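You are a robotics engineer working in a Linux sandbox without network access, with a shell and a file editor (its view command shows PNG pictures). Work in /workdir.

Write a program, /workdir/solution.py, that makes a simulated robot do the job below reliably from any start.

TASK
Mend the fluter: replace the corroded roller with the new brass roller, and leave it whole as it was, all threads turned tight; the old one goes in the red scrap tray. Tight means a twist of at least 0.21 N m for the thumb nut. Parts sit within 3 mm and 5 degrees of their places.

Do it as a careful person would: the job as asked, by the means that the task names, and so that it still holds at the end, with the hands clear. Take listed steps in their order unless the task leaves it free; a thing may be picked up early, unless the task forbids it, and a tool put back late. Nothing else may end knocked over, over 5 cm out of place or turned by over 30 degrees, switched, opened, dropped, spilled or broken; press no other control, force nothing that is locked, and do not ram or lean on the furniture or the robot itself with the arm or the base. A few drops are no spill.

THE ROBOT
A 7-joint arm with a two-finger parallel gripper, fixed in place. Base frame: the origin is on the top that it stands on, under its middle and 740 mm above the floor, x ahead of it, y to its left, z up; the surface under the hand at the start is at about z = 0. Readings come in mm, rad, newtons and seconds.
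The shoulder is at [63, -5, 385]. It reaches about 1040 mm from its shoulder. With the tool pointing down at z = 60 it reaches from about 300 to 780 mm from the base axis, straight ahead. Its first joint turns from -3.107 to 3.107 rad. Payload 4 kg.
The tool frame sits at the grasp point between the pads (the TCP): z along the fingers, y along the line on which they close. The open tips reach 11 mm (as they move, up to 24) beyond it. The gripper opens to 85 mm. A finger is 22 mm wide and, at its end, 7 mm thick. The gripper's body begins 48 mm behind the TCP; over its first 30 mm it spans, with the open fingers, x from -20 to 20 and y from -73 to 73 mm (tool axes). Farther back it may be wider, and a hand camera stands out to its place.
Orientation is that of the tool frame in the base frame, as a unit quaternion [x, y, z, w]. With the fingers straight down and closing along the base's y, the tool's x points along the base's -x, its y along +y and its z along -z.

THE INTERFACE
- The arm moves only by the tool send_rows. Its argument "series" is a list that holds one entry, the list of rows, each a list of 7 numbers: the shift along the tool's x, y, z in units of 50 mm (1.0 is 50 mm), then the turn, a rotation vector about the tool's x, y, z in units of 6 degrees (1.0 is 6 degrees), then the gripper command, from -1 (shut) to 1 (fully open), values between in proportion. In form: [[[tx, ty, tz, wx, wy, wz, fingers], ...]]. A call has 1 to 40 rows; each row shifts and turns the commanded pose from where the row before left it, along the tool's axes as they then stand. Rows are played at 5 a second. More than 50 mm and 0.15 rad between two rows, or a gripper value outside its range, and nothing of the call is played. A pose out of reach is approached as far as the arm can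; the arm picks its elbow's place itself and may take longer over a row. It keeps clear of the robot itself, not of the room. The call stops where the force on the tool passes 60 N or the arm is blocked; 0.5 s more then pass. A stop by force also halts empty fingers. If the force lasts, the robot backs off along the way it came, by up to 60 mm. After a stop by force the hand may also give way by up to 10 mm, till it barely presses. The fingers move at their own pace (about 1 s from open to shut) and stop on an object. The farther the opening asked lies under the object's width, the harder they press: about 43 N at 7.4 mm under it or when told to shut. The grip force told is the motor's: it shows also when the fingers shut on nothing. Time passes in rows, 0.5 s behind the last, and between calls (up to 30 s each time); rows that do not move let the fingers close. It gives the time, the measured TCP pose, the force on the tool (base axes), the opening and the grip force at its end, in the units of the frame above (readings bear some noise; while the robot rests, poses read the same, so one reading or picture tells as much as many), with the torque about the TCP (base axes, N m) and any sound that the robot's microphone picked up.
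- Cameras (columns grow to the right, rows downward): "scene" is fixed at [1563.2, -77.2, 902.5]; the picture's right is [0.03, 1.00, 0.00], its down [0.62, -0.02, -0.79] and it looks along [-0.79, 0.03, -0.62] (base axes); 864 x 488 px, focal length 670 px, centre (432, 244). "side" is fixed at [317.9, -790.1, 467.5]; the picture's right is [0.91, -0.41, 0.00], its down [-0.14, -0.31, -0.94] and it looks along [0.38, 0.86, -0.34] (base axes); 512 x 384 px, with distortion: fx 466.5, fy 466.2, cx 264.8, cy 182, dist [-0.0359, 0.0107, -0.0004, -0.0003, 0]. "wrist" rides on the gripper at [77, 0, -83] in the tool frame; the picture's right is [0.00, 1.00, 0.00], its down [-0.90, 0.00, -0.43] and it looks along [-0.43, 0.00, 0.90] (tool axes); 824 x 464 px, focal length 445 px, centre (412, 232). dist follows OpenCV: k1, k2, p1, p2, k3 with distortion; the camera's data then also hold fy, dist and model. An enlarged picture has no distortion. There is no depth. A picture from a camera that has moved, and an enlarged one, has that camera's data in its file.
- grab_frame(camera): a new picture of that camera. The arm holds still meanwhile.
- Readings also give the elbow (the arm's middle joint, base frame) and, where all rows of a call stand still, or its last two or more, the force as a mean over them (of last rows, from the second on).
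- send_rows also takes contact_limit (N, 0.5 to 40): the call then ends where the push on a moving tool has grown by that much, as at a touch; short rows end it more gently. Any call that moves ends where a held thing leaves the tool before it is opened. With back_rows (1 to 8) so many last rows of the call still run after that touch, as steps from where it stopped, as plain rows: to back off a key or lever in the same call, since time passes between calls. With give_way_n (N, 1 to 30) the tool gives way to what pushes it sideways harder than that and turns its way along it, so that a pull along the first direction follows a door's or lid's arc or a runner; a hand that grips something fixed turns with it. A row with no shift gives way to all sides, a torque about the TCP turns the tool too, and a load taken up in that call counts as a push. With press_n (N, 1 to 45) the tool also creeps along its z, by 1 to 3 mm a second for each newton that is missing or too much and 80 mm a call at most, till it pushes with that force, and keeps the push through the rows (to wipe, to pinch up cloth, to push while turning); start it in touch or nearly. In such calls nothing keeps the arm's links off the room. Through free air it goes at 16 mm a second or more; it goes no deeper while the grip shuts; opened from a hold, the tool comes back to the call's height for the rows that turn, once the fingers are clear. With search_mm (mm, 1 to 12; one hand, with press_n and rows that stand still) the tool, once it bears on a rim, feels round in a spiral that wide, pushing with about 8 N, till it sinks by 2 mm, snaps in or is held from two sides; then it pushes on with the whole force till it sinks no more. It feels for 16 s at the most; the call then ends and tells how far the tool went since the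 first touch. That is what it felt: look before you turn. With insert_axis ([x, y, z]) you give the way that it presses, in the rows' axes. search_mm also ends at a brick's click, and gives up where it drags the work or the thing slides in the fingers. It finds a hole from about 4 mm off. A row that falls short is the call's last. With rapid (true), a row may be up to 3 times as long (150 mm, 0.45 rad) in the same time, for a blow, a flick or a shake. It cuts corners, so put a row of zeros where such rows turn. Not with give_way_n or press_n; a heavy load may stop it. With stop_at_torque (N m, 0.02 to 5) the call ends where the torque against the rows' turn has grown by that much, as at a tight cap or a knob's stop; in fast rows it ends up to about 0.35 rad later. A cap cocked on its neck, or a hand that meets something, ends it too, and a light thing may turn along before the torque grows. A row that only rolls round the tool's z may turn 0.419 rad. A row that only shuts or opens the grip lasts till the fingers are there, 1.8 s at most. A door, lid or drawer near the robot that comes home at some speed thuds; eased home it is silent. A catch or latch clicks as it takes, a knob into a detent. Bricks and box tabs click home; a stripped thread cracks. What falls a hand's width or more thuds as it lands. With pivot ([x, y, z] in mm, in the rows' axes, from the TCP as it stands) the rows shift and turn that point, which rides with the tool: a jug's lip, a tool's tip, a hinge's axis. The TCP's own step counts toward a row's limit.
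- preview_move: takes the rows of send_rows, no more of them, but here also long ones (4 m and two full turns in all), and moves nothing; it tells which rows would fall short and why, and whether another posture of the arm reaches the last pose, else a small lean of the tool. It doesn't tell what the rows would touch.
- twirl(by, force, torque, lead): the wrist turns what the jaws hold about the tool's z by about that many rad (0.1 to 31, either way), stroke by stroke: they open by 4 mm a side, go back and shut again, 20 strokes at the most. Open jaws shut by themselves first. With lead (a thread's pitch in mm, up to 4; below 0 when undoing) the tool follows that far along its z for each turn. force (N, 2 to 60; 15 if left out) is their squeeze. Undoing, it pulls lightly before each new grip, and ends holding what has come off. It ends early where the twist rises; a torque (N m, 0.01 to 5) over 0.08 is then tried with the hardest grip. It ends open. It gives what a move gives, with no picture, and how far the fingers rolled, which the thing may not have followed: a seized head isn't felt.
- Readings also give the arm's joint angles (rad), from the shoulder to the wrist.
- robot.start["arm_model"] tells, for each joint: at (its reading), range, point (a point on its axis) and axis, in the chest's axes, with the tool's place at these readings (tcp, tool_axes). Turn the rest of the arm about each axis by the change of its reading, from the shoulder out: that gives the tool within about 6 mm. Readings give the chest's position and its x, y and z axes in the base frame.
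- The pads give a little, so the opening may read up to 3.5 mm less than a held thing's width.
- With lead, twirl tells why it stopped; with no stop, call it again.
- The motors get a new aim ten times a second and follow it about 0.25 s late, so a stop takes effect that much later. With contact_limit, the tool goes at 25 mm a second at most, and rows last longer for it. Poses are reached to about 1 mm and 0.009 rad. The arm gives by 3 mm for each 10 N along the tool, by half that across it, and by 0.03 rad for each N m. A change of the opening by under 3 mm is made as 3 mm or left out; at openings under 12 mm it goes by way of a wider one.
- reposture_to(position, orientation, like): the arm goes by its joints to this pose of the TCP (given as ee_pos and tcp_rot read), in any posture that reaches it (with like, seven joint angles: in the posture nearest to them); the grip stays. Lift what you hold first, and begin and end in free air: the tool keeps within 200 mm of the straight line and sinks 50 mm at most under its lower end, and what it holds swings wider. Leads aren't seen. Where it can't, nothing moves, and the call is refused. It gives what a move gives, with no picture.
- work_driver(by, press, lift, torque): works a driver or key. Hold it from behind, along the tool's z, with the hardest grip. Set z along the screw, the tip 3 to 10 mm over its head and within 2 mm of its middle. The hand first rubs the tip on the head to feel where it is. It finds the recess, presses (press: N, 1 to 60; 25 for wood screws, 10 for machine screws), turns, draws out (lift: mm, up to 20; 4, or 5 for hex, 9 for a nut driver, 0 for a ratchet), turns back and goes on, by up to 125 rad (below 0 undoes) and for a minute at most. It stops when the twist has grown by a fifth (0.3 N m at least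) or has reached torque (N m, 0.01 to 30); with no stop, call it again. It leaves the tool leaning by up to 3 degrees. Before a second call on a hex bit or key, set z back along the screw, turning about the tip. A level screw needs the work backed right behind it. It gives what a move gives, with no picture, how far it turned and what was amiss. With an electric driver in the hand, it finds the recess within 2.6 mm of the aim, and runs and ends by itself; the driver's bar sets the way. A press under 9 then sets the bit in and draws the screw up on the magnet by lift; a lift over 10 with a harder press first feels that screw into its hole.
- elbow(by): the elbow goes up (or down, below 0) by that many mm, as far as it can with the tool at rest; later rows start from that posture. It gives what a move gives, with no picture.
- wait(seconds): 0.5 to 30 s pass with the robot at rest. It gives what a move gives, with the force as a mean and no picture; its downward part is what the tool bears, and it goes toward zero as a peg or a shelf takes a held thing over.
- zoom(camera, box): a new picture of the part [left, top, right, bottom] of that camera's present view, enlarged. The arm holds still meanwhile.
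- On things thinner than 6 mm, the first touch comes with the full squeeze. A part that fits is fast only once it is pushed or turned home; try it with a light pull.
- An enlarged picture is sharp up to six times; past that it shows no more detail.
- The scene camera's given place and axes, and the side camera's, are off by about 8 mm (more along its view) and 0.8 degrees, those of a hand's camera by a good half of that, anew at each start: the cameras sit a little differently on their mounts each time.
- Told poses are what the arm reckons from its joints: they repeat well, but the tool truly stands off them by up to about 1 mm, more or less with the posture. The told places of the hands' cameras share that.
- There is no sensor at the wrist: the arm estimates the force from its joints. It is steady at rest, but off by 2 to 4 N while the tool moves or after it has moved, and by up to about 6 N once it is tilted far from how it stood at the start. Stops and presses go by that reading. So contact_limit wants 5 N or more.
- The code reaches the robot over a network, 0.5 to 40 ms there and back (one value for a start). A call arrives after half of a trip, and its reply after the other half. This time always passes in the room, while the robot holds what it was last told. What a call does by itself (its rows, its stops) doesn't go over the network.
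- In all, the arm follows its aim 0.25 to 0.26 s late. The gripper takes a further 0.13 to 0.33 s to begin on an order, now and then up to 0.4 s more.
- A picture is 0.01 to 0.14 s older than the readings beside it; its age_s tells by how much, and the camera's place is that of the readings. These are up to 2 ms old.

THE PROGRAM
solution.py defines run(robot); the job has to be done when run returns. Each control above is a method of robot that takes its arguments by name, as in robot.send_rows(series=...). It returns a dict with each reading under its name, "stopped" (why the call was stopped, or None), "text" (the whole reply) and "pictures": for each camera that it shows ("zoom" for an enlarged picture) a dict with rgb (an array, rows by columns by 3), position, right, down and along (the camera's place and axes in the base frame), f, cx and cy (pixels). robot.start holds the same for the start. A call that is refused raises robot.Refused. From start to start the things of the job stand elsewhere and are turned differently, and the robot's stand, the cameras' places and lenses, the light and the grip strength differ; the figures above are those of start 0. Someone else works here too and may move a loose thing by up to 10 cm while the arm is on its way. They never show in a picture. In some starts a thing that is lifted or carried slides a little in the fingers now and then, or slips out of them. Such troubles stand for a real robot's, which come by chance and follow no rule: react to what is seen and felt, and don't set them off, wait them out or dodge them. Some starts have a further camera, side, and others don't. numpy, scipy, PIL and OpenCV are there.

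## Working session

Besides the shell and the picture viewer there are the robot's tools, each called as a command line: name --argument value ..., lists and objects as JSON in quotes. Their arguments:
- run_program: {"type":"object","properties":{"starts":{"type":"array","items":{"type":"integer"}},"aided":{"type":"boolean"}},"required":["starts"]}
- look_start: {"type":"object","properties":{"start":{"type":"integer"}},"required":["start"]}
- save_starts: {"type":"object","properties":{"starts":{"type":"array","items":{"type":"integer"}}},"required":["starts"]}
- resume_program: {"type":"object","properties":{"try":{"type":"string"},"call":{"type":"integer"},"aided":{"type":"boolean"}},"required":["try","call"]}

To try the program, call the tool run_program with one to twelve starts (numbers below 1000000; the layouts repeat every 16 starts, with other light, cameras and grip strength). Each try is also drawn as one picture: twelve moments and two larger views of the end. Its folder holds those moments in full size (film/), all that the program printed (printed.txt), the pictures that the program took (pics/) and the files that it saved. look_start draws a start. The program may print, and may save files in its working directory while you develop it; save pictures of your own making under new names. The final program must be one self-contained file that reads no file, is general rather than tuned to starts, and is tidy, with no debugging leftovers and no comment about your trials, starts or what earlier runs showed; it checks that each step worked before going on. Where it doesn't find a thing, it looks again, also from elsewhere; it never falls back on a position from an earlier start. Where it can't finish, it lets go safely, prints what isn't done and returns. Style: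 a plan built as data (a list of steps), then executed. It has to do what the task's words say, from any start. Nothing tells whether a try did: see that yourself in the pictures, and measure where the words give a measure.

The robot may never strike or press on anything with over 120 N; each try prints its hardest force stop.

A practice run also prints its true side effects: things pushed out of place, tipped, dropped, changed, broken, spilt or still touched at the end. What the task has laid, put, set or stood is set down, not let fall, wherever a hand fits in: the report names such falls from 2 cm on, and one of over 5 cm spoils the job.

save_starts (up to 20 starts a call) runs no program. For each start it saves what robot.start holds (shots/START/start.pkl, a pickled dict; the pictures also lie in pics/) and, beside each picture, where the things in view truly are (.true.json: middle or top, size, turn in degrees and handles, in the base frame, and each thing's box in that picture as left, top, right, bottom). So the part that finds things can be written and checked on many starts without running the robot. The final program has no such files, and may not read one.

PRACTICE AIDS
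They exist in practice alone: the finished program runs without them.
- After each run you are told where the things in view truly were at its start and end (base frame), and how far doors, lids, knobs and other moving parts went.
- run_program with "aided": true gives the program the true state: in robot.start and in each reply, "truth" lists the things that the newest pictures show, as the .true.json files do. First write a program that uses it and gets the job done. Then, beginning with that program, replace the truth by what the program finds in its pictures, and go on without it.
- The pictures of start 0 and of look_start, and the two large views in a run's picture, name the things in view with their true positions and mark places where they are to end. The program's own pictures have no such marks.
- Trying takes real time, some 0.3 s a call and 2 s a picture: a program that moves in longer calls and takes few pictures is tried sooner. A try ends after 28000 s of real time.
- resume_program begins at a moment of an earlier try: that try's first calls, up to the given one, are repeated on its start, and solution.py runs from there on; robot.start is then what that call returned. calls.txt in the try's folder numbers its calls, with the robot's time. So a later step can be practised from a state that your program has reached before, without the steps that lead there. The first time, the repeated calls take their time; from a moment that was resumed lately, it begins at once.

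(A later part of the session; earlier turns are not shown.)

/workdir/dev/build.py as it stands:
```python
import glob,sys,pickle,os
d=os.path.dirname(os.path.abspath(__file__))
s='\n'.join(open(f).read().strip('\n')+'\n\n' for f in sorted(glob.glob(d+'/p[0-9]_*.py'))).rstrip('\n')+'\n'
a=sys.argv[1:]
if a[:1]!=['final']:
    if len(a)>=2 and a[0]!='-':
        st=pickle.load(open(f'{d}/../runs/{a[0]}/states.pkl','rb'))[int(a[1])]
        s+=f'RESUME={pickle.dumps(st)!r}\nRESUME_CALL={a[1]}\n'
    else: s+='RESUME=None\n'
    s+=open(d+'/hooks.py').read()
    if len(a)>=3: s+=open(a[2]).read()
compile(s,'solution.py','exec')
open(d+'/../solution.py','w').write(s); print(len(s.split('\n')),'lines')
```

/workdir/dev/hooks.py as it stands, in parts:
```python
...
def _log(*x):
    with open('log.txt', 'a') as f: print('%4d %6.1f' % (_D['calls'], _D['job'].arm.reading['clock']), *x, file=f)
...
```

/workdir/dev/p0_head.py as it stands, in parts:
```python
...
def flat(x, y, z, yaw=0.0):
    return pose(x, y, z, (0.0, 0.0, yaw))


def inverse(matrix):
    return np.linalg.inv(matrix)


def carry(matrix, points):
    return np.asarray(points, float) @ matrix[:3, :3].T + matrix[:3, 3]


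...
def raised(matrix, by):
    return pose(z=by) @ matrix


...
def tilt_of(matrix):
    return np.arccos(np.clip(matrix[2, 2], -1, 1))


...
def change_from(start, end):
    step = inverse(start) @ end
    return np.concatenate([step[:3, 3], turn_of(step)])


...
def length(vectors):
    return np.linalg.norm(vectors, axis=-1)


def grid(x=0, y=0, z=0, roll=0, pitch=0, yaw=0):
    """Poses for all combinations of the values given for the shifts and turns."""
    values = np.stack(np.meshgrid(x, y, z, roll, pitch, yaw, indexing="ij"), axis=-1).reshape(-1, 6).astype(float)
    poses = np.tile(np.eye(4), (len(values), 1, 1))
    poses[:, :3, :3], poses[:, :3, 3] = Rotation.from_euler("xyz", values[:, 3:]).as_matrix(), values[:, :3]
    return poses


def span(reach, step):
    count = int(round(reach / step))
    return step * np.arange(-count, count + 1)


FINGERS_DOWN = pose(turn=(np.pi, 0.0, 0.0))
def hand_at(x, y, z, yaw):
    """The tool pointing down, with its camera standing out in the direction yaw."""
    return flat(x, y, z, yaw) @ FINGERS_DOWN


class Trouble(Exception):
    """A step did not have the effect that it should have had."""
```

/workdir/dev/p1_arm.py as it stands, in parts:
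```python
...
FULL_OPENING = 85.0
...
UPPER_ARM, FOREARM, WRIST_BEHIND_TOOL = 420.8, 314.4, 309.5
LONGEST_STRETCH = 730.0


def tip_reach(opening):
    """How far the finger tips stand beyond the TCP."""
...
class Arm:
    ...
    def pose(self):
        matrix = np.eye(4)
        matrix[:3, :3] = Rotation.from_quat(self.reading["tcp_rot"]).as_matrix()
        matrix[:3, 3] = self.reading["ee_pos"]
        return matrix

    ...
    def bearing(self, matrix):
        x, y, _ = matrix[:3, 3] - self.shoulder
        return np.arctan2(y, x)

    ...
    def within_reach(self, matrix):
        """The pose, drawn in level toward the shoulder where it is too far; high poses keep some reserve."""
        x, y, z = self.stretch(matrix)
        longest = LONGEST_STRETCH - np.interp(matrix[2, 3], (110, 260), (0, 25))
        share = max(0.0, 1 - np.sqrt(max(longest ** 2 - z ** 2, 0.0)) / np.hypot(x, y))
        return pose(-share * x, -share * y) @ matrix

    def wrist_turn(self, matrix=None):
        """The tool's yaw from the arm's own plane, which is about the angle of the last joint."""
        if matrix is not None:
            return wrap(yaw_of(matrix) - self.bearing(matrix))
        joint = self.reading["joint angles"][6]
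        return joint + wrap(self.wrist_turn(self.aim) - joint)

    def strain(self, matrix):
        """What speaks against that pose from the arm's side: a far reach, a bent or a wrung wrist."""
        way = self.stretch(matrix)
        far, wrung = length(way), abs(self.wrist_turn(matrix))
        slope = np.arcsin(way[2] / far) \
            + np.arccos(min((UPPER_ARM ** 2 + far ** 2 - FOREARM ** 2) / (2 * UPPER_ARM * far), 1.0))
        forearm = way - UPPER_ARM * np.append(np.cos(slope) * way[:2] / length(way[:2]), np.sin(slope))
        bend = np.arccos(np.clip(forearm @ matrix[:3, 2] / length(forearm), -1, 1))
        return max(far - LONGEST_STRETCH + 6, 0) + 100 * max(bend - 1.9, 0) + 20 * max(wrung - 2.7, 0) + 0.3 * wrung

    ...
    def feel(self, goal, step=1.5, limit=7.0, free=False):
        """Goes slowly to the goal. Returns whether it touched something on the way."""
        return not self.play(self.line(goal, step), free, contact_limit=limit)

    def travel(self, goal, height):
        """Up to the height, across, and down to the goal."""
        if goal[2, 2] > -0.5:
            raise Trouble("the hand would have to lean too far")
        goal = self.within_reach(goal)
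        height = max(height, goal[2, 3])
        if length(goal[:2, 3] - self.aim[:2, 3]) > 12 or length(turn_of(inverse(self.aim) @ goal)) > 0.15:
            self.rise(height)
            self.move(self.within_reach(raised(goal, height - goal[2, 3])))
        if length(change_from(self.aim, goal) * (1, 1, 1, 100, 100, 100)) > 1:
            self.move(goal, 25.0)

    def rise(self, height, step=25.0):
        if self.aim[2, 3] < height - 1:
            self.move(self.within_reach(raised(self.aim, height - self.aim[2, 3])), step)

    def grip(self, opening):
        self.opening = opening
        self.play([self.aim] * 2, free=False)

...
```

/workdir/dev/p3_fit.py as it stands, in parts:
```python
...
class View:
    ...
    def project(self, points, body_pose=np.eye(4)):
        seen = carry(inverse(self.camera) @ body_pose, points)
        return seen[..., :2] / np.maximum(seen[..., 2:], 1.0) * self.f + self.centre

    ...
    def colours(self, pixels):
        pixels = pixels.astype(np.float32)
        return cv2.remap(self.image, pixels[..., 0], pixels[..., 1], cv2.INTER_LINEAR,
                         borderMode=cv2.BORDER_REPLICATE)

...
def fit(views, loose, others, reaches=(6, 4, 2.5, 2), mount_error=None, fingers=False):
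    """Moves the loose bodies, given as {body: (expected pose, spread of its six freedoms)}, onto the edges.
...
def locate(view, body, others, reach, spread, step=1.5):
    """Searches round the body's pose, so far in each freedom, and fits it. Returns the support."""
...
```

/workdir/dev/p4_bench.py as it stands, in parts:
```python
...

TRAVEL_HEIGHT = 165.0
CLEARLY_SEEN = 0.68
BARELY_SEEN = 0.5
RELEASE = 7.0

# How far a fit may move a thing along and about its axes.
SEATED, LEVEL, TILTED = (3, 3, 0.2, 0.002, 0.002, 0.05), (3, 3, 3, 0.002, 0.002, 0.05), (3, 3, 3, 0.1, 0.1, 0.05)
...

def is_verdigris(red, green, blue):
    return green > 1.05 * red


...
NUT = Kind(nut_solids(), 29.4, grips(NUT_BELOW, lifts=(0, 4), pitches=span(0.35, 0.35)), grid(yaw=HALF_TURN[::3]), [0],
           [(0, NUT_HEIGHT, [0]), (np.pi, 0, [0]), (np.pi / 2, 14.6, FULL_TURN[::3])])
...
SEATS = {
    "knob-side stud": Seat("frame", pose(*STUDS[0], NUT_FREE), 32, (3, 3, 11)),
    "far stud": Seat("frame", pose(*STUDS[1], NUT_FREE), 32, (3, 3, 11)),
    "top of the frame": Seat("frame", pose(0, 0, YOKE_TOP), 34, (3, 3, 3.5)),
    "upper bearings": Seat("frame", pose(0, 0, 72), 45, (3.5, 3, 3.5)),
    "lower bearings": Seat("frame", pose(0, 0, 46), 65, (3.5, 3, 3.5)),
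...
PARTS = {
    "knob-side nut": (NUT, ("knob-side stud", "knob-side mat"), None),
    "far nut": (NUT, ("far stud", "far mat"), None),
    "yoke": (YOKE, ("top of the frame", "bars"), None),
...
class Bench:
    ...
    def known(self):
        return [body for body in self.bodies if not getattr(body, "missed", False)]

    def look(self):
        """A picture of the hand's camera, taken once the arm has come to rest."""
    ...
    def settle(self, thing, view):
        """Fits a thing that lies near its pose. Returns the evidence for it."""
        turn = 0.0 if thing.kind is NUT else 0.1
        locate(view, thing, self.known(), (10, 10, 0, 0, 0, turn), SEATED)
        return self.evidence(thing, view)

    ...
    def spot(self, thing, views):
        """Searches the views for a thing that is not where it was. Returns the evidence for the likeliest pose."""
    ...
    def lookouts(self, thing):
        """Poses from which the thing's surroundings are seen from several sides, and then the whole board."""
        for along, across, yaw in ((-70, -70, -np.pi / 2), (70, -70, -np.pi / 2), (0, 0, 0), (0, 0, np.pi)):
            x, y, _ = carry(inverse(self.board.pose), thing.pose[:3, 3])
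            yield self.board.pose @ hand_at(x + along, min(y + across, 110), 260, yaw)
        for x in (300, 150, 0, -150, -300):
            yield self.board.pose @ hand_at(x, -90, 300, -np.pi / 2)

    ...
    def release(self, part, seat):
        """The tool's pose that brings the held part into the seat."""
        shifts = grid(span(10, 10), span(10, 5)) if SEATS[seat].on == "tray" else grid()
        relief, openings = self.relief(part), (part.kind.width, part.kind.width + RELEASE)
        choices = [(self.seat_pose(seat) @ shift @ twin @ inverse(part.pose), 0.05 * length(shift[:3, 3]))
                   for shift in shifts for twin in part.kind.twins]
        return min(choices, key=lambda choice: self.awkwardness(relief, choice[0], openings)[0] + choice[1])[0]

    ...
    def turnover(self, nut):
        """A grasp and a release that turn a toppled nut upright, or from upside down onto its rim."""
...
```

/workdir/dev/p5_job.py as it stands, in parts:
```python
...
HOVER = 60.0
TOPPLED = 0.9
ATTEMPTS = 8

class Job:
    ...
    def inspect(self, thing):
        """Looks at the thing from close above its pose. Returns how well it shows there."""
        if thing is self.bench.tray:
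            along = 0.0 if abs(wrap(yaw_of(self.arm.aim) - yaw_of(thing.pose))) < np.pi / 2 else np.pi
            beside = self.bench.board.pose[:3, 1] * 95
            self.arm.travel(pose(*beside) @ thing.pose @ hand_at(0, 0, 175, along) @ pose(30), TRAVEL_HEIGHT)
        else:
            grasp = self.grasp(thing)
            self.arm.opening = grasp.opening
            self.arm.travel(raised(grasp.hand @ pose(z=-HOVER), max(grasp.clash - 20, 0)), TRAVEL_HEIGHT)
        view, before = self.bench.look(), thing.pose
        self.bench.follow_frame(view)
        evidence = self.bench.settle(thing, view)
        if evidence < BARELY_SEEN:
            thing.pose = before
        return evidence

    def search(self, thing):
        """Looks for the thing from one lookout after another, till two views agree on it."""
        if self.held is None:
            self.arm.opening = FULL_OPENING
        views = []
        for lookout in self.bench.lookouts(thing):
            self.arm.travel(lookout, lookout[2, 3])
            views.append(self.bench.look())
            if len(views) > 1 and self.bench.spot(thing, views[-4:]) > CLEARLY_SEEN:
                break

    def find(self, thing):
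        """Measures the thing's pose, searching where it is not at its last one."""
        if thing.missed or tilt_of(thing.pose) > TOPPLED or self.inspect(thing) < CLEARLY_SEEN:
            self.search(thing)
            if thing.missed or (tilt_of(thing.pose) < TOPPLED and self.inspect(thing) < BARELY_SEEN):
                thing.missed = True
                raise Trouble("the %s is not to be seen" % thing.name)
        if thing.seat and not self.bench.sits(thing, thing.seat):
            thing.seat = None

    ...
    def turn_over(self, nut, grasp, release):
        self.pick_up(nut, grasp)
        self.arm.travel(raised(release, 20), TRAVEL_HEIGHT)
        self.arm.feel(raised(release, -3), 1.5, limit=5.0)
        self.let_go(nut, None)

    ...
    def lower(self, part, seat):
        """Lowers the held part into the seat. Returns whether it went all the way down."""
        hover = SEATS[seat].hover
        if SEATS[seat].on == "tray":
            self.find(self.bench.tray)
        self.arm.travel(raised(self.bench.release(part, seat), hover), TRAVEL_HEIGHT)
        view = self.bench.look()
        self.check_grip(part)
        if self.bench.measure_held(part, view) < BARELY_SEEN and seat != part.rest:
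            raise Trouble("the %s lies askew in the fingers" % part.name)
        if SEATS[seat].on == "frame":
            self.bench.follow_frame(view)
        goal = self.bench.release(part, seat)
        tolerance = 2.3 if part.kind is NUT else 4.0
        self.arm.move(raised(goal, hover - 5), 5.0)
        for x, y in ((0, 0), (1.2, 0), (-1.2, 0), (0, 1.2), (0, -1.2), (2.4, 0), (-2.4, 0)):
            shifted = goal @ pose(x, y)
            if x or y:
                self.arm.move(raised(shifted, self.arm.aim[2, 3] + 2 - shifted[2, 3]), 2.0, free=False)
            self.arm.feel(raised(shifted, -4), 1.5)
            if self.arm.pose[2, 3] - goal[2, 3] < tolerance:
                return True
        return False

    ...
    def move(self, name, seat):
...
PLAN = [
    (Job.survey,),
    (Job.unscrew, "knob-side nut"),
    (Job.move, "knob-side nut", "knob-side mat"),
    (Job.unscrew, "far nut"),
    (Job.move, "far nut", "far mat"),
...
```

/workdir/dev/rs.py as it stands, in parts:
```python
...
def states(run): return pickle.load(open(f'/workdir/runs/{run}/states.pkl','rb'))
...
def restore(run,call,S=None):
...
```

```bash
cd /workdir/dev; python3 - <<'E'
def between(s,a,b,new):
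    i=s.index(a); j=s.index(b,i) if b else len(s); return s[:i]+new+s[j:]
def rep(s,a,b):
    assert a in s,a; return s.replace(a,b)
s=open('p1_arm.py').read()
s=rep(s,'''        if length(change_from(self.aim, goal) * (1, 1, 1, 100, 100, 100)) > 1:
            self.move(goal, 25.0)
''','''        if length(change_from(self.aim, goal) * (1, 1, 1, 100, 100, 100)) > 1:
            self.descend(goal)

    def descend(self, goal):
        """Goes down among the things, where it expects to touch none."""
        if goal[2, 3] >= TRAVEL_HEIGHT:
            self.move(goal, 25.0)
        elif self.feel(goal, 5.0, 14.0, free=True) and length(self.pose[:3, 3] - goal[:3, 3]) > 6:
            raise Trouble("the hand met something on its way down")
''')
s=rep(s,'''    def travel(self, goal, height):
        """Up to the height, across, and down to the goal."""''','''    def travel(self, goal, height=TRAVEL_HEIGHT):
        """Up to the height, across, and down to the goal."""''')
s=rep(s,"LONGEST_STRETCH = 730.0\n","LONGEST_STRETCH = 730.0\nWIDEST_WRIST_TURN = 2.7\nTRAVEL_HEIGHT = 165.0\n")
s=rep(s,"max(wrung - 2.7, 0)","max(wrung - WIDEST_WRIST_TURN, 0)")
s=rep(s,'''    def strain(self''','''    def unwrung(self, matrix):
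        """The pose, turned about the tool's axis as far as the last joint needs."""
        turn = self.wrist_turn(matrix)
        return matrix @ flat(0, 0, 0, turn - np.clip(turn, -WIDEST_WRIST_TURN, WIDEST_WRIST_TURN))

    def strain(self''')
s=rep(s,"        return max(far - LONGEST_STRETCH + 6, 0) + 100 * max(bend - 1.9, 0) + 20","        return max(far - LONGEST_STRETCH + 6, 0) + 100 * max(bend - 1.9, 0) \\\n            + 20")
open('p1_arm.py','w').write(s)
s=open('p4_bench.py').read()
s=rep(s,"TRAVEL_HEIGHT = 165.0\n","")
s=rep(s,'''        shifts = grid(span(10, 10), span(10, 5)) if SEATS[seat].on == "tray" else grid()
''','''        shifts = grid(span(10, 10), span(10, 5), yaw=(0, np.pi)) if SEATS[seat].on == "tray" else grid()
''')
s=rep(s,"inverse(part.pose), 0.05 * length(shift[:3, 3]))\n","inverse(part.pose), 0.05 * length(shift[:3, 3]) - shift[0, 0])\n")
s=rep(s,'"knob-side mat"), None),','"knob-side mat"), (0, is_yellow)),')
s=rep(s,'"far mat"), None),','"far mat"), (0, is_yellow)),')
s=rep(s,'def is_verdigris','''def is_yellow(red, green, blue):
    """Brass, also in a glare."""
    return (green > 0.6 * red) & (red > 0.98 * green) & (blue < np.where(green > 240, 0.93, 0.6) * green)


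def is_verdigris''')
open('p4_bench.py','w').write(s)
s=open('p5_job.py').read()
s=s.replace(", TRAVEL_HEIGHT)\n        view",")\n        view")
import re
s=re.sub(r"(self\.arm\.travel\(.*), TRAVEL_HEIGHT\)\n",r"\1)\n",s)
s=rep(s,"self.arm.travel(lookout, lookout[2, 3])","self.arm.travel(self.arm.unwrung(self.arm.within_reach(lookout)))")
s=rep(s,"self.arm.move(raised(goal, hover - 5), 5.0)","self.arm.descend(raised(goal, hover - 5))")
s=between(s,'''        else:
            grasp = self.grasp(thing)''','''        view, before''','''        elif tilt_of(thing.pose) > TOPPLED:
            self.arm.opening = FULL_OPENING
            self.arm.travel(hand_at(*thing.pose[:2, 3], TRAVEL_HEIGHT, self.arm.bearing(thing.pose)))
        else:
            grasp = self.grasp(thing)
            self.arm.opening = grasp.opening
            self.arm.travel(raised(grasp.hand @ pose(z=-HOVER), max(grasp.clash - 20, 0)))
''')
s=between(s,'''        if thing.missed or tilt_of''','''                thing.missed = True''','''        if thing.missed or self.inspect(thing) < CLEARLY_SEEN:
            sighted = self.search(thing)
            if thing.missed or sighted + self.inspect(thing) < CLEARLY_SEEN + BARELY_SEEN + 0.05:
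''')
s=between(s,'''        views = []
        for lookout in self.bench.lookouts''','    def find(','''        views, evidence = [], 0.0
        for lookout in self.bench.lookouts(thing):
            self.arm.travel(self.arm.unwrung(self.arm.within_reach(lookout)))
            views.append(self.bench.look())
            if len(views) > 1:
                evidence = self.bench.spot(thing, views[-4:])
            if evidence > CLEARLY_SEEN:
                break
        return evidence

''')
s=rep(s,"till two views agree on it.\"\"\"","till two views agree. Returns the evidence.\"\"\"")
open('p5_job.py','w').write(s)
s=open('p4_bench.py').read()
s=between(s,'''        turn = 0.0 if thing.kind is NUT''','''        return self.evidence(thing, view)''','''        if tilt_of(thing.pose) > TOPPLED:
            fit([view], {thing: (thing.pose, (1, 1, 1, 0.03, 0.03, 0.03))}, self.known())
        else:
            locate(view, thing, self.known(), (10, 10, 0, 0, 0, 0.0 if thing.kind is NUT else 0.1), SEATED)
''')
s=rep(s,"RELEASE = 7.0\n","RELEASE = 7.0\nTOPPLED = 0.9\n")
open('p4_bench.py','w').write(s)
s=open('p5_job.py').read(); s=rep(s,"TOPPLED = 0.9\n",""); open('p5_job.py','w').write(s)
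E
grep -n "travel(" p5_job.py p4_bench.py | cut -c1-170
cat > x_flip.py <<'E'

def _flip(job, name):
    nut = job.bench.named[name]; job.find(nut)
    nut.pose = nut.pose @ pose(z=-9) @ FINGERS_DOWN
    for _ in range(2):
        g, r = job.bench.turnover(nut)
        job.turn_over(nut, g, raised(r, -5 * _))
    _log('FLIPPED')
def _noop(job): pass
PLAN[11:] = [(_flip, 'knob-side nut'), PLAN[11], (_flip, 'far nut'), PLAN[13]]
E
cat > /tmp/a.py <<'E'
import sys; sys.path.insert(0,'/workdir/dev')
from rs import *
import re
R=[]
for s in range(2,14):
    run=f'014_start{s}'; S=states(run)
    for l in open(f'/workdir/runs/{run}/printed.txt'):
        m=re.match(r'\s*(\d+)\s+\S+\s+inspect (.*? nut) [01]\.',l)
        if not m: continue
        j,v,st=restore(run,int(m[1]),S); b=j.bench; t=b.named[m[2]]
        e=b.settle(t,v); so=t.solids[0]
        p=carry(t.pose,so.centre+so.half*grid(span(.8,.1),span(.7,.14))[:,:3,3]); c=v.colours(v.project(p)[None])[0]
        R.append((is_yellow(*c.T).mean(),e,*np.median(c,0)))
R=np.array(sorted(R)); print(R[:8])
E
python3 /tmp/a.py; python3 build.py 014_start2 241 x_flip.py
```

```text
p5_job.py:37:            self.arm.travel(pose(*beside) @ thing.pose @ hand_at(0, 0, 175, along) @ pose(30))
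p5_job.py:40:            self.arm.travel(hand_at(*thing.pose[:2, 3], TRAVEL_HEIGHT, self.arm.bearing(thing.pose)))
p5_job.py:44:            self.arm.travel(raised(grasp.hand @ pose(z=-HOVER), max(grasp.clash - 20, 0)))
p5_job.py:58:            self.arm.travel(self.arm.unwrung(self.arm.within_reach(lookout)))
p5_job.py:86:        self.arm.travel(raised(start, 45))
p5_job.py:96:        self.arm.travel(grasp.hand @ pose(z=-35))
p5_job.py:128:        self.arm.travel(raised(release, 20))
p5_job.py:155:        self.arm.travel(raised(self.bench.release(part, seat), hover))
p5_job.py:199:            self.arm.travel(above)
p5_job.py:303:        self.arm.travel(self.bench.board.pose @ hand_at(0, -90, 340, -np.pi / 2), 340)
p4_bench.py:166:        self.arm.travel(guess @ hand_at(0, -90, 340, -np.pi / 2), 340)
[[  0.02   0.49 238.81 238.29 222.46]
 [  0.03   0.46 219.08 218.49 190.93]
 [  0.03   0.49 233.19 232.74 219.45]
 [  0.03   0.49 227.05 222.82 192.05]
 [  0.04   0.52 230.44 229.53 198.06]
 [  0.04   0.55 234.9  230.89 204.26]
 [  0.07   0.74 231.3  230.67 193.8 ]
 [  0.08   0.74 227.33 224.34 175.03]]
1644 lines
```

```bash
cd /workdir/dev; python3 - <<'E'
s=open('p4_bench.py').read()
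i=s.index('def is_yellow'); j=s.index('def is_verdigris'); s=s[:i]+s[j:]
s=s.replace('(0, is_yellow)','None')
open('p4_bench.py','w').write(s)
E
python3 build.py 014_start2 241 x_flip.py
```

```text
1639 lines
```

resume_program --try "014_start2" --call 241 --aided true

```text
start 2: the program ran to its end; ended at 617 s after 114 calls; force stops 0; side effects: none; picture: runs/018_start2/film.png
truly, at the start (base frame, mm): new brass roller middle [476.0, 545.0, 33.0], turned 90.0 degrees; top roller middle [469.0, 329.0, 72.0], turned 90.0 degrees; green yoke middle [470.0, 320.0, 88.0], turned 90.0 degrees; thumb nut middle [453.0, 265.0, 106.0], turned 90.0 degrees; thumb nut middle [487.0, 375.0, 106.0], turned 90.0 degrees; corroded roller middle [470.0, 320.0, 46.0], turned 90.0 degrees; red scrap tray top [575.0, 545.0, 13.0], turned 90.0 degrees; fluter frame middle [470.0, 320.0, 60.0], turned 90.0 degrees; fluter work board middle [485.0, 320.0, 20.0], turned 90.0 degrees; fluter leaflet middle [212.0, 329.0, 133.0], turned 91.0 degrees
truly, at the end (base frame, mm): new brass roller middle [470.0, 321.0, 46.0], turned 90.0 degrees; top roller middle [471.0, 329.0, 72.0], turned 90.0 degrees; green yoke middle [471.0, 320.0, 88.0], turned 90.0 degrees; thumb nut middle [365.0, 275.0, 16.0], turned 76.0 degrees; thumb nut middle [339.0, 427.0, 24.0], turned -30.0 degrees; corroded roller middle [568.0, 544.0, 26.0], turned 90.0 degrees; red scrap tray top [575.0, 545.0, 13.0], turned 90.0 degrees; fluter frame middle [470.0, 320.0, 60.0], turned 90.0 degrees; fluter work board middle [485.0, 320.0, 20.0], turned 90.0 degrees; fluter leaflet middle [212.0, 329.0, 133.0], turned 91.0 degrees; red scrap tray middle [575.0, 545.0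, 22.0], turned 90.0 degrees
Stopped: the arm does not reach far enough. Not done:
  move knob-side nut: knob-side stud
  _flip far nut
  move far nut: far stud
```

```bash
cd /workdir; sed -e 's/| F .*//' runs/018_start2/log.txt | cut -c1-165 | tr -s ' ' | head -52
```

```text
 241 436.2 STEP 11 _flip knob-side nut
 243 441.4 feel False [46.6, 104.5, 91.7, -44.8, -0.0] goal z 95.0 [1.0, -1.1, -0.4]
 245 442.1 inspect knob-side nut 0.97 [46.5, 103.8, 23.0, -0.0, -0.0] ERR [-0.3, -0.6, 0.0] yaw 1.0 tilt 0 
 245 442.1 grasp cost 3.5 clash -1.8 [-7.4, -0.0, 21.4, 54.7] open 43.4 lean 55
 248 452.1 feel False [4.1, 103.8, 50.8, 0.2, 54.6] goal z 52.7 [-1.8, -1.9, 1.0]
 249 454.5 feel False [33.2, 104.4, 31.1, 0.2, 54.6] goal z 32.5 [-0.7, -2.6, -0.3]
 250 456.0 grip 30.0 43.8 [33.2, 104.5, 31.7, 0.3, 54.7]
 254 469.7 feel False [102.0, 98.4, 56.2, -30.1, -35.3] goal z 56.8 [-0.2, 0.1, -0.3]
 255 473.7 feel True [101.5, 98.8, 37.1, -30.3, -35.3] goal z 33.8 [-0.1, -1.4, -0.7]
 257 476.1 turn_over [102.1, 98.0, 36.8, -30.0, -35.3] [85.6, 108.1, 23.9, 155.6, -89.9] up 0.00 [1.08, 1.54, 0.79, 0.38, 2.47, -1.93, -2.9]
 257 476.1 grasp cost 3.6 clash -0.6 [3.8, -0.0, 18.2, 54.7] open 43.4 lean 35
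 260 485.8 feel False [55.8, 125.3, 64.9, -30.1, 34.9] goal z 65.2 [-0.6, -1.8, 1.1]
 261 488.1 feel False [73.1, 115.7, 36.1, -30.0, 35.4] goal z 36.6 [0.7, -2.0, -0.9]
 262 489.8 grip 29.3 43.6 [73.0, 115.8, 36.1, -30.0, 35.4]
 266 506.5 feel False [33.3, 105.4, 51.4, 179.8, -54.6] goal z 51.7 [-1.1, -3.0, 0.6]
 267 510.4 feel True [32.8, 105.4, 33.3, 179.9, -54.6] goal z 28.7 [-0.8, -3.0, -0.4]
 269 512.6 turn_over [32.3, 105.0, 31.7, 180.0, -54.7] [45.5, 105.4, 19.6, 0.0, -0.1] up 1.00 [-0.49, 1.65, -0.98, 2.17, -0.39, -0.27, -0.87]
 269 512.6 FLIPPED
 269 512.6 STEP 12 move knob-side nut knob-side stud
 276 522.2 spot knob-side nut 2 0.93 [44.7, 104.7, 9.9, -90.0, 0.0] up -1.00 ERR [-0.2, -0.6, 0.9] yaw 77.0 tilt 180
 279 527.1 inspect knob-side nut 0.95 [45.1, 104.6, 9.9, -90.0, -0.2] ERR [0.3, -0.8, 0.9] yaw 77.0 tilt 180 
 279 527.1 grasp cost 3.5 clash -1.9 [-11.2, -0.0, 23.4, 55.0] open 43.4 lean 54
 281 535.9 feel False [2.6, 104.7, 52.0, 0.3, 54.3] goal z 53.0 [-1.5, -1.6, 0.0]
 282 538.2 feel False [32.0, 105.0, 32.3, 0.3, 54.3] goal z 32.6 [-0.5, -3.4, -0.1]
 283 539.7 grip 29.3 44.2 [31.9, 105.0, 32.4, 0.3, 54.3]
 287 553.1 feel False [105.4, 96.0, 56.5, -30.0, -34.9] goal z 56.4 [-0.1, 0.0, -1.4]
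 288 557.1 feel True [105.7, 96.6, 36.9, -30.1, -34.8] goal z 33.4 [0.4, -0.2, 0.0]
 290 559.6 turn_over [105.7, 96.0, 36.4, -30.0, -35.0] [86.1, 107.8, 24.0, -79.3, -89.7] up -0.00 [1.08, 1.55, 0.78, 0.35, 2.47, -1.94, -2.91]
 295 565.7 REACH ['out of reach, approached as far as the arm can: row 2 (row 2: joint 7 at its end (1 is at the shoulder); short by 22.0 mm and 0.0 rad)']
 296 567.2 REACH ['out of reach, approached as far as the arm can: row 1 (row 1: joint 6, 7 at its end (1 is at the shoulder); short by 28.0 mm and 0.0 rad)']
 296 567.9 !! TROUBLE in find the arm does not reach far enough [67.7, 40.0, 259.5, -89.5, 0.0] 85.2
 303 572.5 REACH ['out of reach, approached as far as the arm can: row 2 (row 2: joint 6, 7 at its end (1 is at the shoulder); short by 21.0 mm and 0.0 rad)']
 304 573.6 REACH ['out of reach, approached as far as the arm can: row 1 (row 1: joint 6, 7 at its end (1 is at the shoulder); short by 29.0 mm and 0.0 rad)']
 304 574.4 !! TROUBLE in find the arm does not reach far enough [66.6, 38.6, 260.5, -89.5, -0.1] 85.2
 311 579.1 REACH ['out of reach, approached as far as the arm can: row 2 (row 2: joint 6, 7 at its end (1 is at the shoulder); short by 22.0 mm and 0.0 rad)']
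 312 580.4 REACH ['out of reach, approached as far as the arm can: row 1 (row 1: joint 6, 7 at its end (1 is at the shoulder); short by 29.0 mm and 0.0 rad)']
 312 581.1 !! TROUBLE in find the arm does not reach far enough [65.8, 38.5, 260.2, -90.0, -0.1] 85.2
 319 585.7 REACH ['out of reach, approached as far as the arm can: row 2 (row 2: joint 6, 7 at its end (1 is at the shoulder); short by 21.0 mm and 0.0 rad)']
 320 586.8 REACH ['out of reach, approached as far as the arm can: row 1 (row 1: joint 6, 7 at its end (1 is at the shoulder); short by 29.0 mm and 0.0 rad)']
 320 587.6 !! TROUBLE in find the arm does not reach far enough [66.4, 38.6, 260.1, -90.0, 0.0] 85.2
 327 592.1 REACH ['out of reach, approached as far as the arm can: row 2 (row 2: joint 7 at its end (1 is at the shoulder); short by 22.0 mm and 0.0 rad)']
 328 593.3 REACH ['out of reach, approached as far as the arm can: row 1 (row 1: joint 6, 7 at its end (1 is at the shoulder); short by 29.0 mm and 0.0 rad)']
 328 594.0 !! TROUBLE in find the arm does not reach far enough [66.3, 38.3, 259.4, -89.8, 0.2] 85.2
 335 598.8 REACH ['out of reach, approached as far as the arm can: row 2 (row 2: joint 6, 7 at its end (1 is at the shoulder); short by 22.0 mm and 0.0 rad)']
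 336 599.9 REACH ['out of reach, approached as far as the arm can: row 1 (row 1: joint 6, 7 at its end (1 is at the shoulder); short by 29.0 mm and 0.0 rad)']
 336 600.6 !! TROUBLE in find the arm does not reach far enough [66.0, 37.5, 260.3, -90.0, 0.1] 85.2
 343 605.1 REACH ['out of reach, approached as far as the arm can: row 2 (row 2: joint 7 at its end (1 is at the shoulder); short by 22.0 mm and 0.0 rad)']
 344 606.2 REACH ['out of reach, approached as far as the arm can: row 1 (row 1: joint 6, 7 at its end (1 is at the shoulder); short by 29.0 mm and 0.0 rad)']
 344 606.9 !! TROUBLE in find the arm does not reach far enough [65.5, 38.6, 259.5, -90.1, -0.0] 85.2
 351 611.7 REACH ['out of reach, approached as far as the arm can: row 2 (row 2: joint 6, 7 at its end (1 is at the shoulder); short by 21.0 mm and 0.0 rad)']
 352 612.8 REACH ['out of reach, approached as far as the arm can: row 1 (row 1: joint 6, 7 at its end (1 is at the shoulder); short by 29.0 mm and 0.0 rad)']
 352 613.6 !! TROUBLE in find the arm does not reach far enough [66.1, 39.2, 259.7, -89.5, -0.1] 85.2
```

```bash
cd /workdir/dev; wc -l p*.py hooks.py build.py x_*.py; cat p0_head.py p1_arm.py
```

```text
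   96 p0_head.py
  194 p1_arm.py
  243 p2_shapes.py
  289 p3_fit.py
  359 p4_bench.py
  353 p5_job.py
   89 hooks.py
   13 build.py
   28 x_drop.py
    9 x_fingers.py
   10 x_flip.py
 1683 total
"""Mend the fluter: swap its corroded roller for the new brass one and put it together again."""

import copy
from collections import namedtuple
from functools import lru_cache
from itertools import product

import cv2
import numpy as np
from scipy.spatial.transform import Rotation

# ----------------------------------------------------------------------------------------------
# Poses (4 x 4 matrices, mm and rad)
# ----------------------------------------------------------------------------------------------


def pose(x=0.0, y=0.0, z=0.0, turn=(0.0, 0.0, 0.0)):
    matrix = np.eye(4)
    matrix[:3, :3] = Rotation.from_rotvec(turn).as_matrix()
    matrix[:3, 3] = x, y, z
    return matrix


def flat(x, y, z, yaw=0.0):
    return pose(x, y, z, (0.0, 0.0, yaw))


def inverse(matrix):
    return np.linalg.inv(matrix)


def carry(matrix, points):
    return np.asarray(points, float) @ matrix[:3, :3].T + matrix[:3, 3]


def turn_of(matrix):
    return Rotation.from_matrix(matrix[:3, :3]).as_rotvec()


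def yaw_of(matrix):
    return np.arctan2(matrix[1, 0], matrix[0, 0])


def raised(matrix, by):
    return pose(z=by) @ matrix


def pitched(angle):
    return pose(turn=(0.0, angle, 0.0))


def tilt_of(matrix):
    return np.arccos(np.clip(matrix[2, 2], -1, 1))


def nudged(matrix, change):
    return matrix @ pose(*change[:3], change[3:])


def change_from(start, end):
    step = inverse(start) @ end
    return np.concatenate([step[:3, 3], turn_of(step)])


def wrap(angle):
    return (angle + np.pi) % (2 * np.pi) - np.pi


def length(vectors):
    return np.linalg.norm(vectors, axis=-1)


def grid(x=0, y=0, z=0, roll=0, pitch=0, yaw=0):
    """Poses for all combinations of the values given for the shifts and turns."""
    values = np.stack(np.meshgrid(x, y, z, roll, pitch, yaw, indexing="ij"), axis=-1).reshape(-1, 6).astype(float)
    poses = np.tile(np.eye(4), (len(values), 1, 1))
    poses[:, :3, :3], poses[:, :3, 3] = Rotation.from_euler("xyz", values[:, 3:]).as_matrix(), values[:, :3]
    return poses


def span(reach, step):
    count = int(round(reach / step))
    return step * np.arange(-count, count + 1)


FINGERS_DOWN = pose(turn=(np.pi, 0.0, 0.0))


def hand_at(x, y, z, yaw):
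    """The tool pointing down, with its camera standing out in the direction yaw."""
    return flat(x, y, z, yaw) @ FINGERS_DOWN


class Trouble(Exception):
    """A step did not have the effect that it should have had."""


# ----------------------------------------------------------------------------------------------
# The arm
# ----------------------------------------------------------------------------------------------

FULL_OPENING = 85.0
ROWS_PER_CALL = 40
UPPER_ARM, FOREARM, WRIST_BEHIND_TOOL = 420.8, 314.4, 309.5
LONGEST_STRETCH = 730.0
WIDEST_WRIST_TURN = 2.7
TRAVEL_HEIGHT = 165.0


def tip_reach(opening):
    """How far the finger tips stand beyond the TCP."""
    return np.interp(opening, [0, 26, 30, 44, 54, 70, 85], [23.8, 23.6, 23.3, 21.6, 19.8, 15.8, 10.6])


class Arm:
    """Moves the tool to absolute poses. Rows are relative, so the commanded pose is tracked here."""

    def __init__(self, robot):
        self.robot = robot
        self.reading = robot.start
        self.opening = min(self.width, FULL_OPENING)
        self.aim = self.pose
        self.doubt = 0.3
        self.shoulder = np.add(robot.start["chest position"], (robot.start["arm_model"]["point"][0][0], 0, 0))

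    @property
    def pose(self):
        matrix = np.eye(4)
        matrix[:3, :3] = Rotation.from_quat(self.reading["tcp_rot"]).as_matrix()
        matrix[:3, 3] = self.reading["ee_pos"]
        return matrix

    @property
    def width(self):
        return self.reading["width"]

    @property
    def force(self):
        return np.array(self.reading.get("mean force") or self.reading["ft_force"], float)

    def adopt(self, reading):
        """Takes over a reading after which the commanded pose is not known."""
        self.reading = reading
        self.aim = self.pose
        self.doubt = 1.0

    def bearing(self, matrix):
        x, y, _ = matrix[:3, 3] - self.shoulder
        return np.arctan2(y, x)

    def stretch(self, matrix):
        """The way from the shoulder to the wrist with the tool at that pose."""
        return carry(matrix, (0, 0, -WRIST_BEHIND_TOOL)) - self.shoulder

    def within_reach(self, matrix):
        """The pose, drawn in level toward the shoulder where it is too far; high poses keep some reserve."""
        x, y, z = self.stretch(matrix)
        longest = LONGEST_STRETCH - np.interp(matrix[2, 3], (110, 260), (0, 25))
        share = max(0.0, 1 - np.sqrt(max(longest ** 2 - z ** 2, 0.0)) / np.hypot(x, y))
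        return pose(-share * x, -share * y) @ matrix

    def wrist_turn(self, matrix=None):
        """The tool's yaw from the arm's own plane, which is about the angle of the last joint."""
        if matrix is not None:
            return wrap(yaw_of(matrix) - self.bearing(matrix))
        joint = self.reading["joint angles"][6]
        return joint + wrap(self.wrist_turn(self.aim) - joint)

    def unwrung(self, matrix):
        """The pose, turned about the tool's axis as far as the last joint needs."""
        turn = self.wrist_turn(matrix)
        return matrix @ flat(0, 0, 0, turn - np.clip(turn, -WIDEST_WRIST_TURN, WIDEST_WRIST_TURN))

    def strain(self, matrix):
        """What speaks against that pose from the arm's side: a far reach, a bent or a wrung wrist."""
        way = self.stretch(matrix)
        far, wrung = length(way), abs(self.wrist_turn(matrix))
        slope = np.arcsin(way[2] / far) \
            + np.arccos(min((UPPER_ARM ** 2 + far ** 2 - FOREARM ** 2) / (2 * UPPER_ARM * far), 1.0))
        forearm = way - UPPER_ARM * np.append(np.cos(slope) * way[:2] / length(way[:2]), np.sin(slope))
        bend = np.arccos(np.clip(forearm @ matrix[:3, 2] / length(forearm), -1, 1))
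        return max(far - LONGEST_STRETCH + 6, 0) + 100 * max(bend - 1.9, 0) \
            + 20 * max(wrung - WIDEST_WRIST_TURN, 0) + 0.3 * wrung

    def row(self, start, end):
        step = inverse(start) @ end
        fingers = np.clip(2 * self.opening / FULL_OPENING - 1, -1, 1)
        return [float(v) for v in (*step[:3, 3] / 50, *np.degrees(turn_of(step)) / 6, fingers)]

    def play(self, poses, free=True, **options):
        """Goes through the poses. Returns whether it got to the last one without being stopped."""
        for first in range(0, len(poses), ROWS_PER_CALL):
            path = [self.aim] + poses[first:first + ROWS_PER_CALL]
            rows = [self.row(a, b) for a, b in zip(path, path[1:])]
            self.reading = self.robot.send_rows(series=[rows], **options)
            got = self.pose
            miss = got[:3, 3] - path[-1][:3, 3]
            twist = turn_of(got @ inverse(path[-1]))
            if self.reading["stopped"] or "out of reach" in self.reading["text"] \
                    or length(miss) > 6 or length(twist) > 0.05:
                self.stopped_on(path)
                if "left the tool" in (self.reading["stopped"] or ""):
                    raise Trouble("the part slipped out of the fingers")
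                return False
            self.aim = path[-1].copy()
            if free:
                gain = self.doubt / (self.doubt + (0.15 if "contact_limit" in options else 0.6))
                self.aim[:3, 3] += gain * miss
                self.aim[:3, :3] = Rotation.from_rotvec(0.7 * gain * twist).as_matrix() @ self.aim[:3, :3]
                self.doubt = (1 - gain) * self.doubt + 0.01
        return True

    def stopped_on(self, path):
        """After a touch the commanded pose lies on the rows' line; after other stops it is unknown."""
        got = self.pose
        way = path[-1][:3, 3] - path[0][:3, 3]
        straight = length(way) > 0.5 and length(turn_of(inverse(path[0]) @ path[-1])) < 0.02
        if straight and "on the row's line" in (self.reading["stopped"] or ""):
            way /= length(way)
            self.aim = path[0].copy()
            self.aim[:3, 3] += way * (way @ (got[:3, 3] - path[0][:3, 3]))
        else:
            self.adopt(self.reading)

    def line(self, goal, step=45.0, turn_step=0.14):
        """Poses along the straight line to the goal; the wrist turns the way that its joint allows."""
        start = self.aim
        yaw_by = self.wrist_turn(goal) - self.wrist_turn() + wrap(self.bearing(goal) - self.bearing(start))
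        if abs(wrap(yaw_by)) < 0.3:
            yaw_by = wrap(yaw_by)
        lean = turn_of(inverse(flat(0, 0, 0, yaw_by) @ start) @ goal)
        way = goal[:3, 3] - start[:3, 3]
        count = int(max(1, np.ceil(length(way) / step), np.ceil((abs(yaw_by) + length(lean)) / turn_step)))
        poses = []
        for share in np.arange(1, count + 1) / count:
            between = flat(0, 0, 0, share * yaw_by) @ start @ pose(turn=share * lean)
            between[:3, 3] = start[:3, 3] + share * way
            poses.append(between)
        return poses

    def move(self, goal, step=45.0, free=True):
        for _ in range(2):
            if self.play(self.line(goal, step), free):
                return
            if self.reading["stopped"]:
                raise Trouble("the arm was stopped (%s)" % self.reading["stopped"])
        if length(self.pose[:3, 3] - goal[:3, 3]) > 8:
            raise Trouble("the arm does not reach far enough")

    def feel(self, goal, step=1.5, limit=7.0, free=False):
        """Goes slowly to the goal. Returns whether it touched something on the way."""
        return not self.play(self.line(goal, step), free, contact_limit=limit)

    def travel(self, goal, height=TRAVEL_HEIGHT):
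        """Up to the height, across, and down to the goal."""
        if goal[2, 2] > -0.5:
            raise Trouble("the hand would have to lean too far")
        goal = self.within_reach(goal)
        height = max(height, goal[2, 3])
        if length(goal[:2, 3] - self.aim[:2, 3]) > 12 or length(turn_of(inverse(self.aim) @ goal)) > 0.15:
            self.rise(height)
            self.move(self.within_reach(raised(goal, height - goal[2, 3])))
        if length(change_from(self.aim, goal) * (1, 1, 1, 100, 100, 100)) > 1:
            self.descend(goal)

    def descend(self, goal):
        """Goes down among the things, where it expects to touch none."""
        if goal[2, 3] >= TRAVEL_HEIGHT:
            self.move(goal, 25.0)
        elif self.feel(goal, 5.0, 14.0, free=True) and length(self.pose[:3, 3] - goal[:3, 3]) > 6:
            raise Trouble("the hand met something on its way down")

    def rise(self, height, step=25.0):
        if self.aim[2, 3] < height - 1:
            self.move(self.within_reach(raised(self.aim, height - self.aim[2, 3])), step)

    def grip(self, opening):
        self.opening = opening
        self.play([self.aim] * 2, free=False)

    def rest(self):
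        self.play([self.aim], free=False)

    def roll(self, by, sink=0.0, pace=0.4, **options):
        """Turns the tool about its own axis, clockwise seen from above."""
        count = int(np.ceil(abs(by) / pace))
        start = self.aim
        return self.play([start @ pose(z=sink * k / count, turn=(0, 0, by * k / count))
                          for k in range(1, count + 1)], free=False, **options)
```

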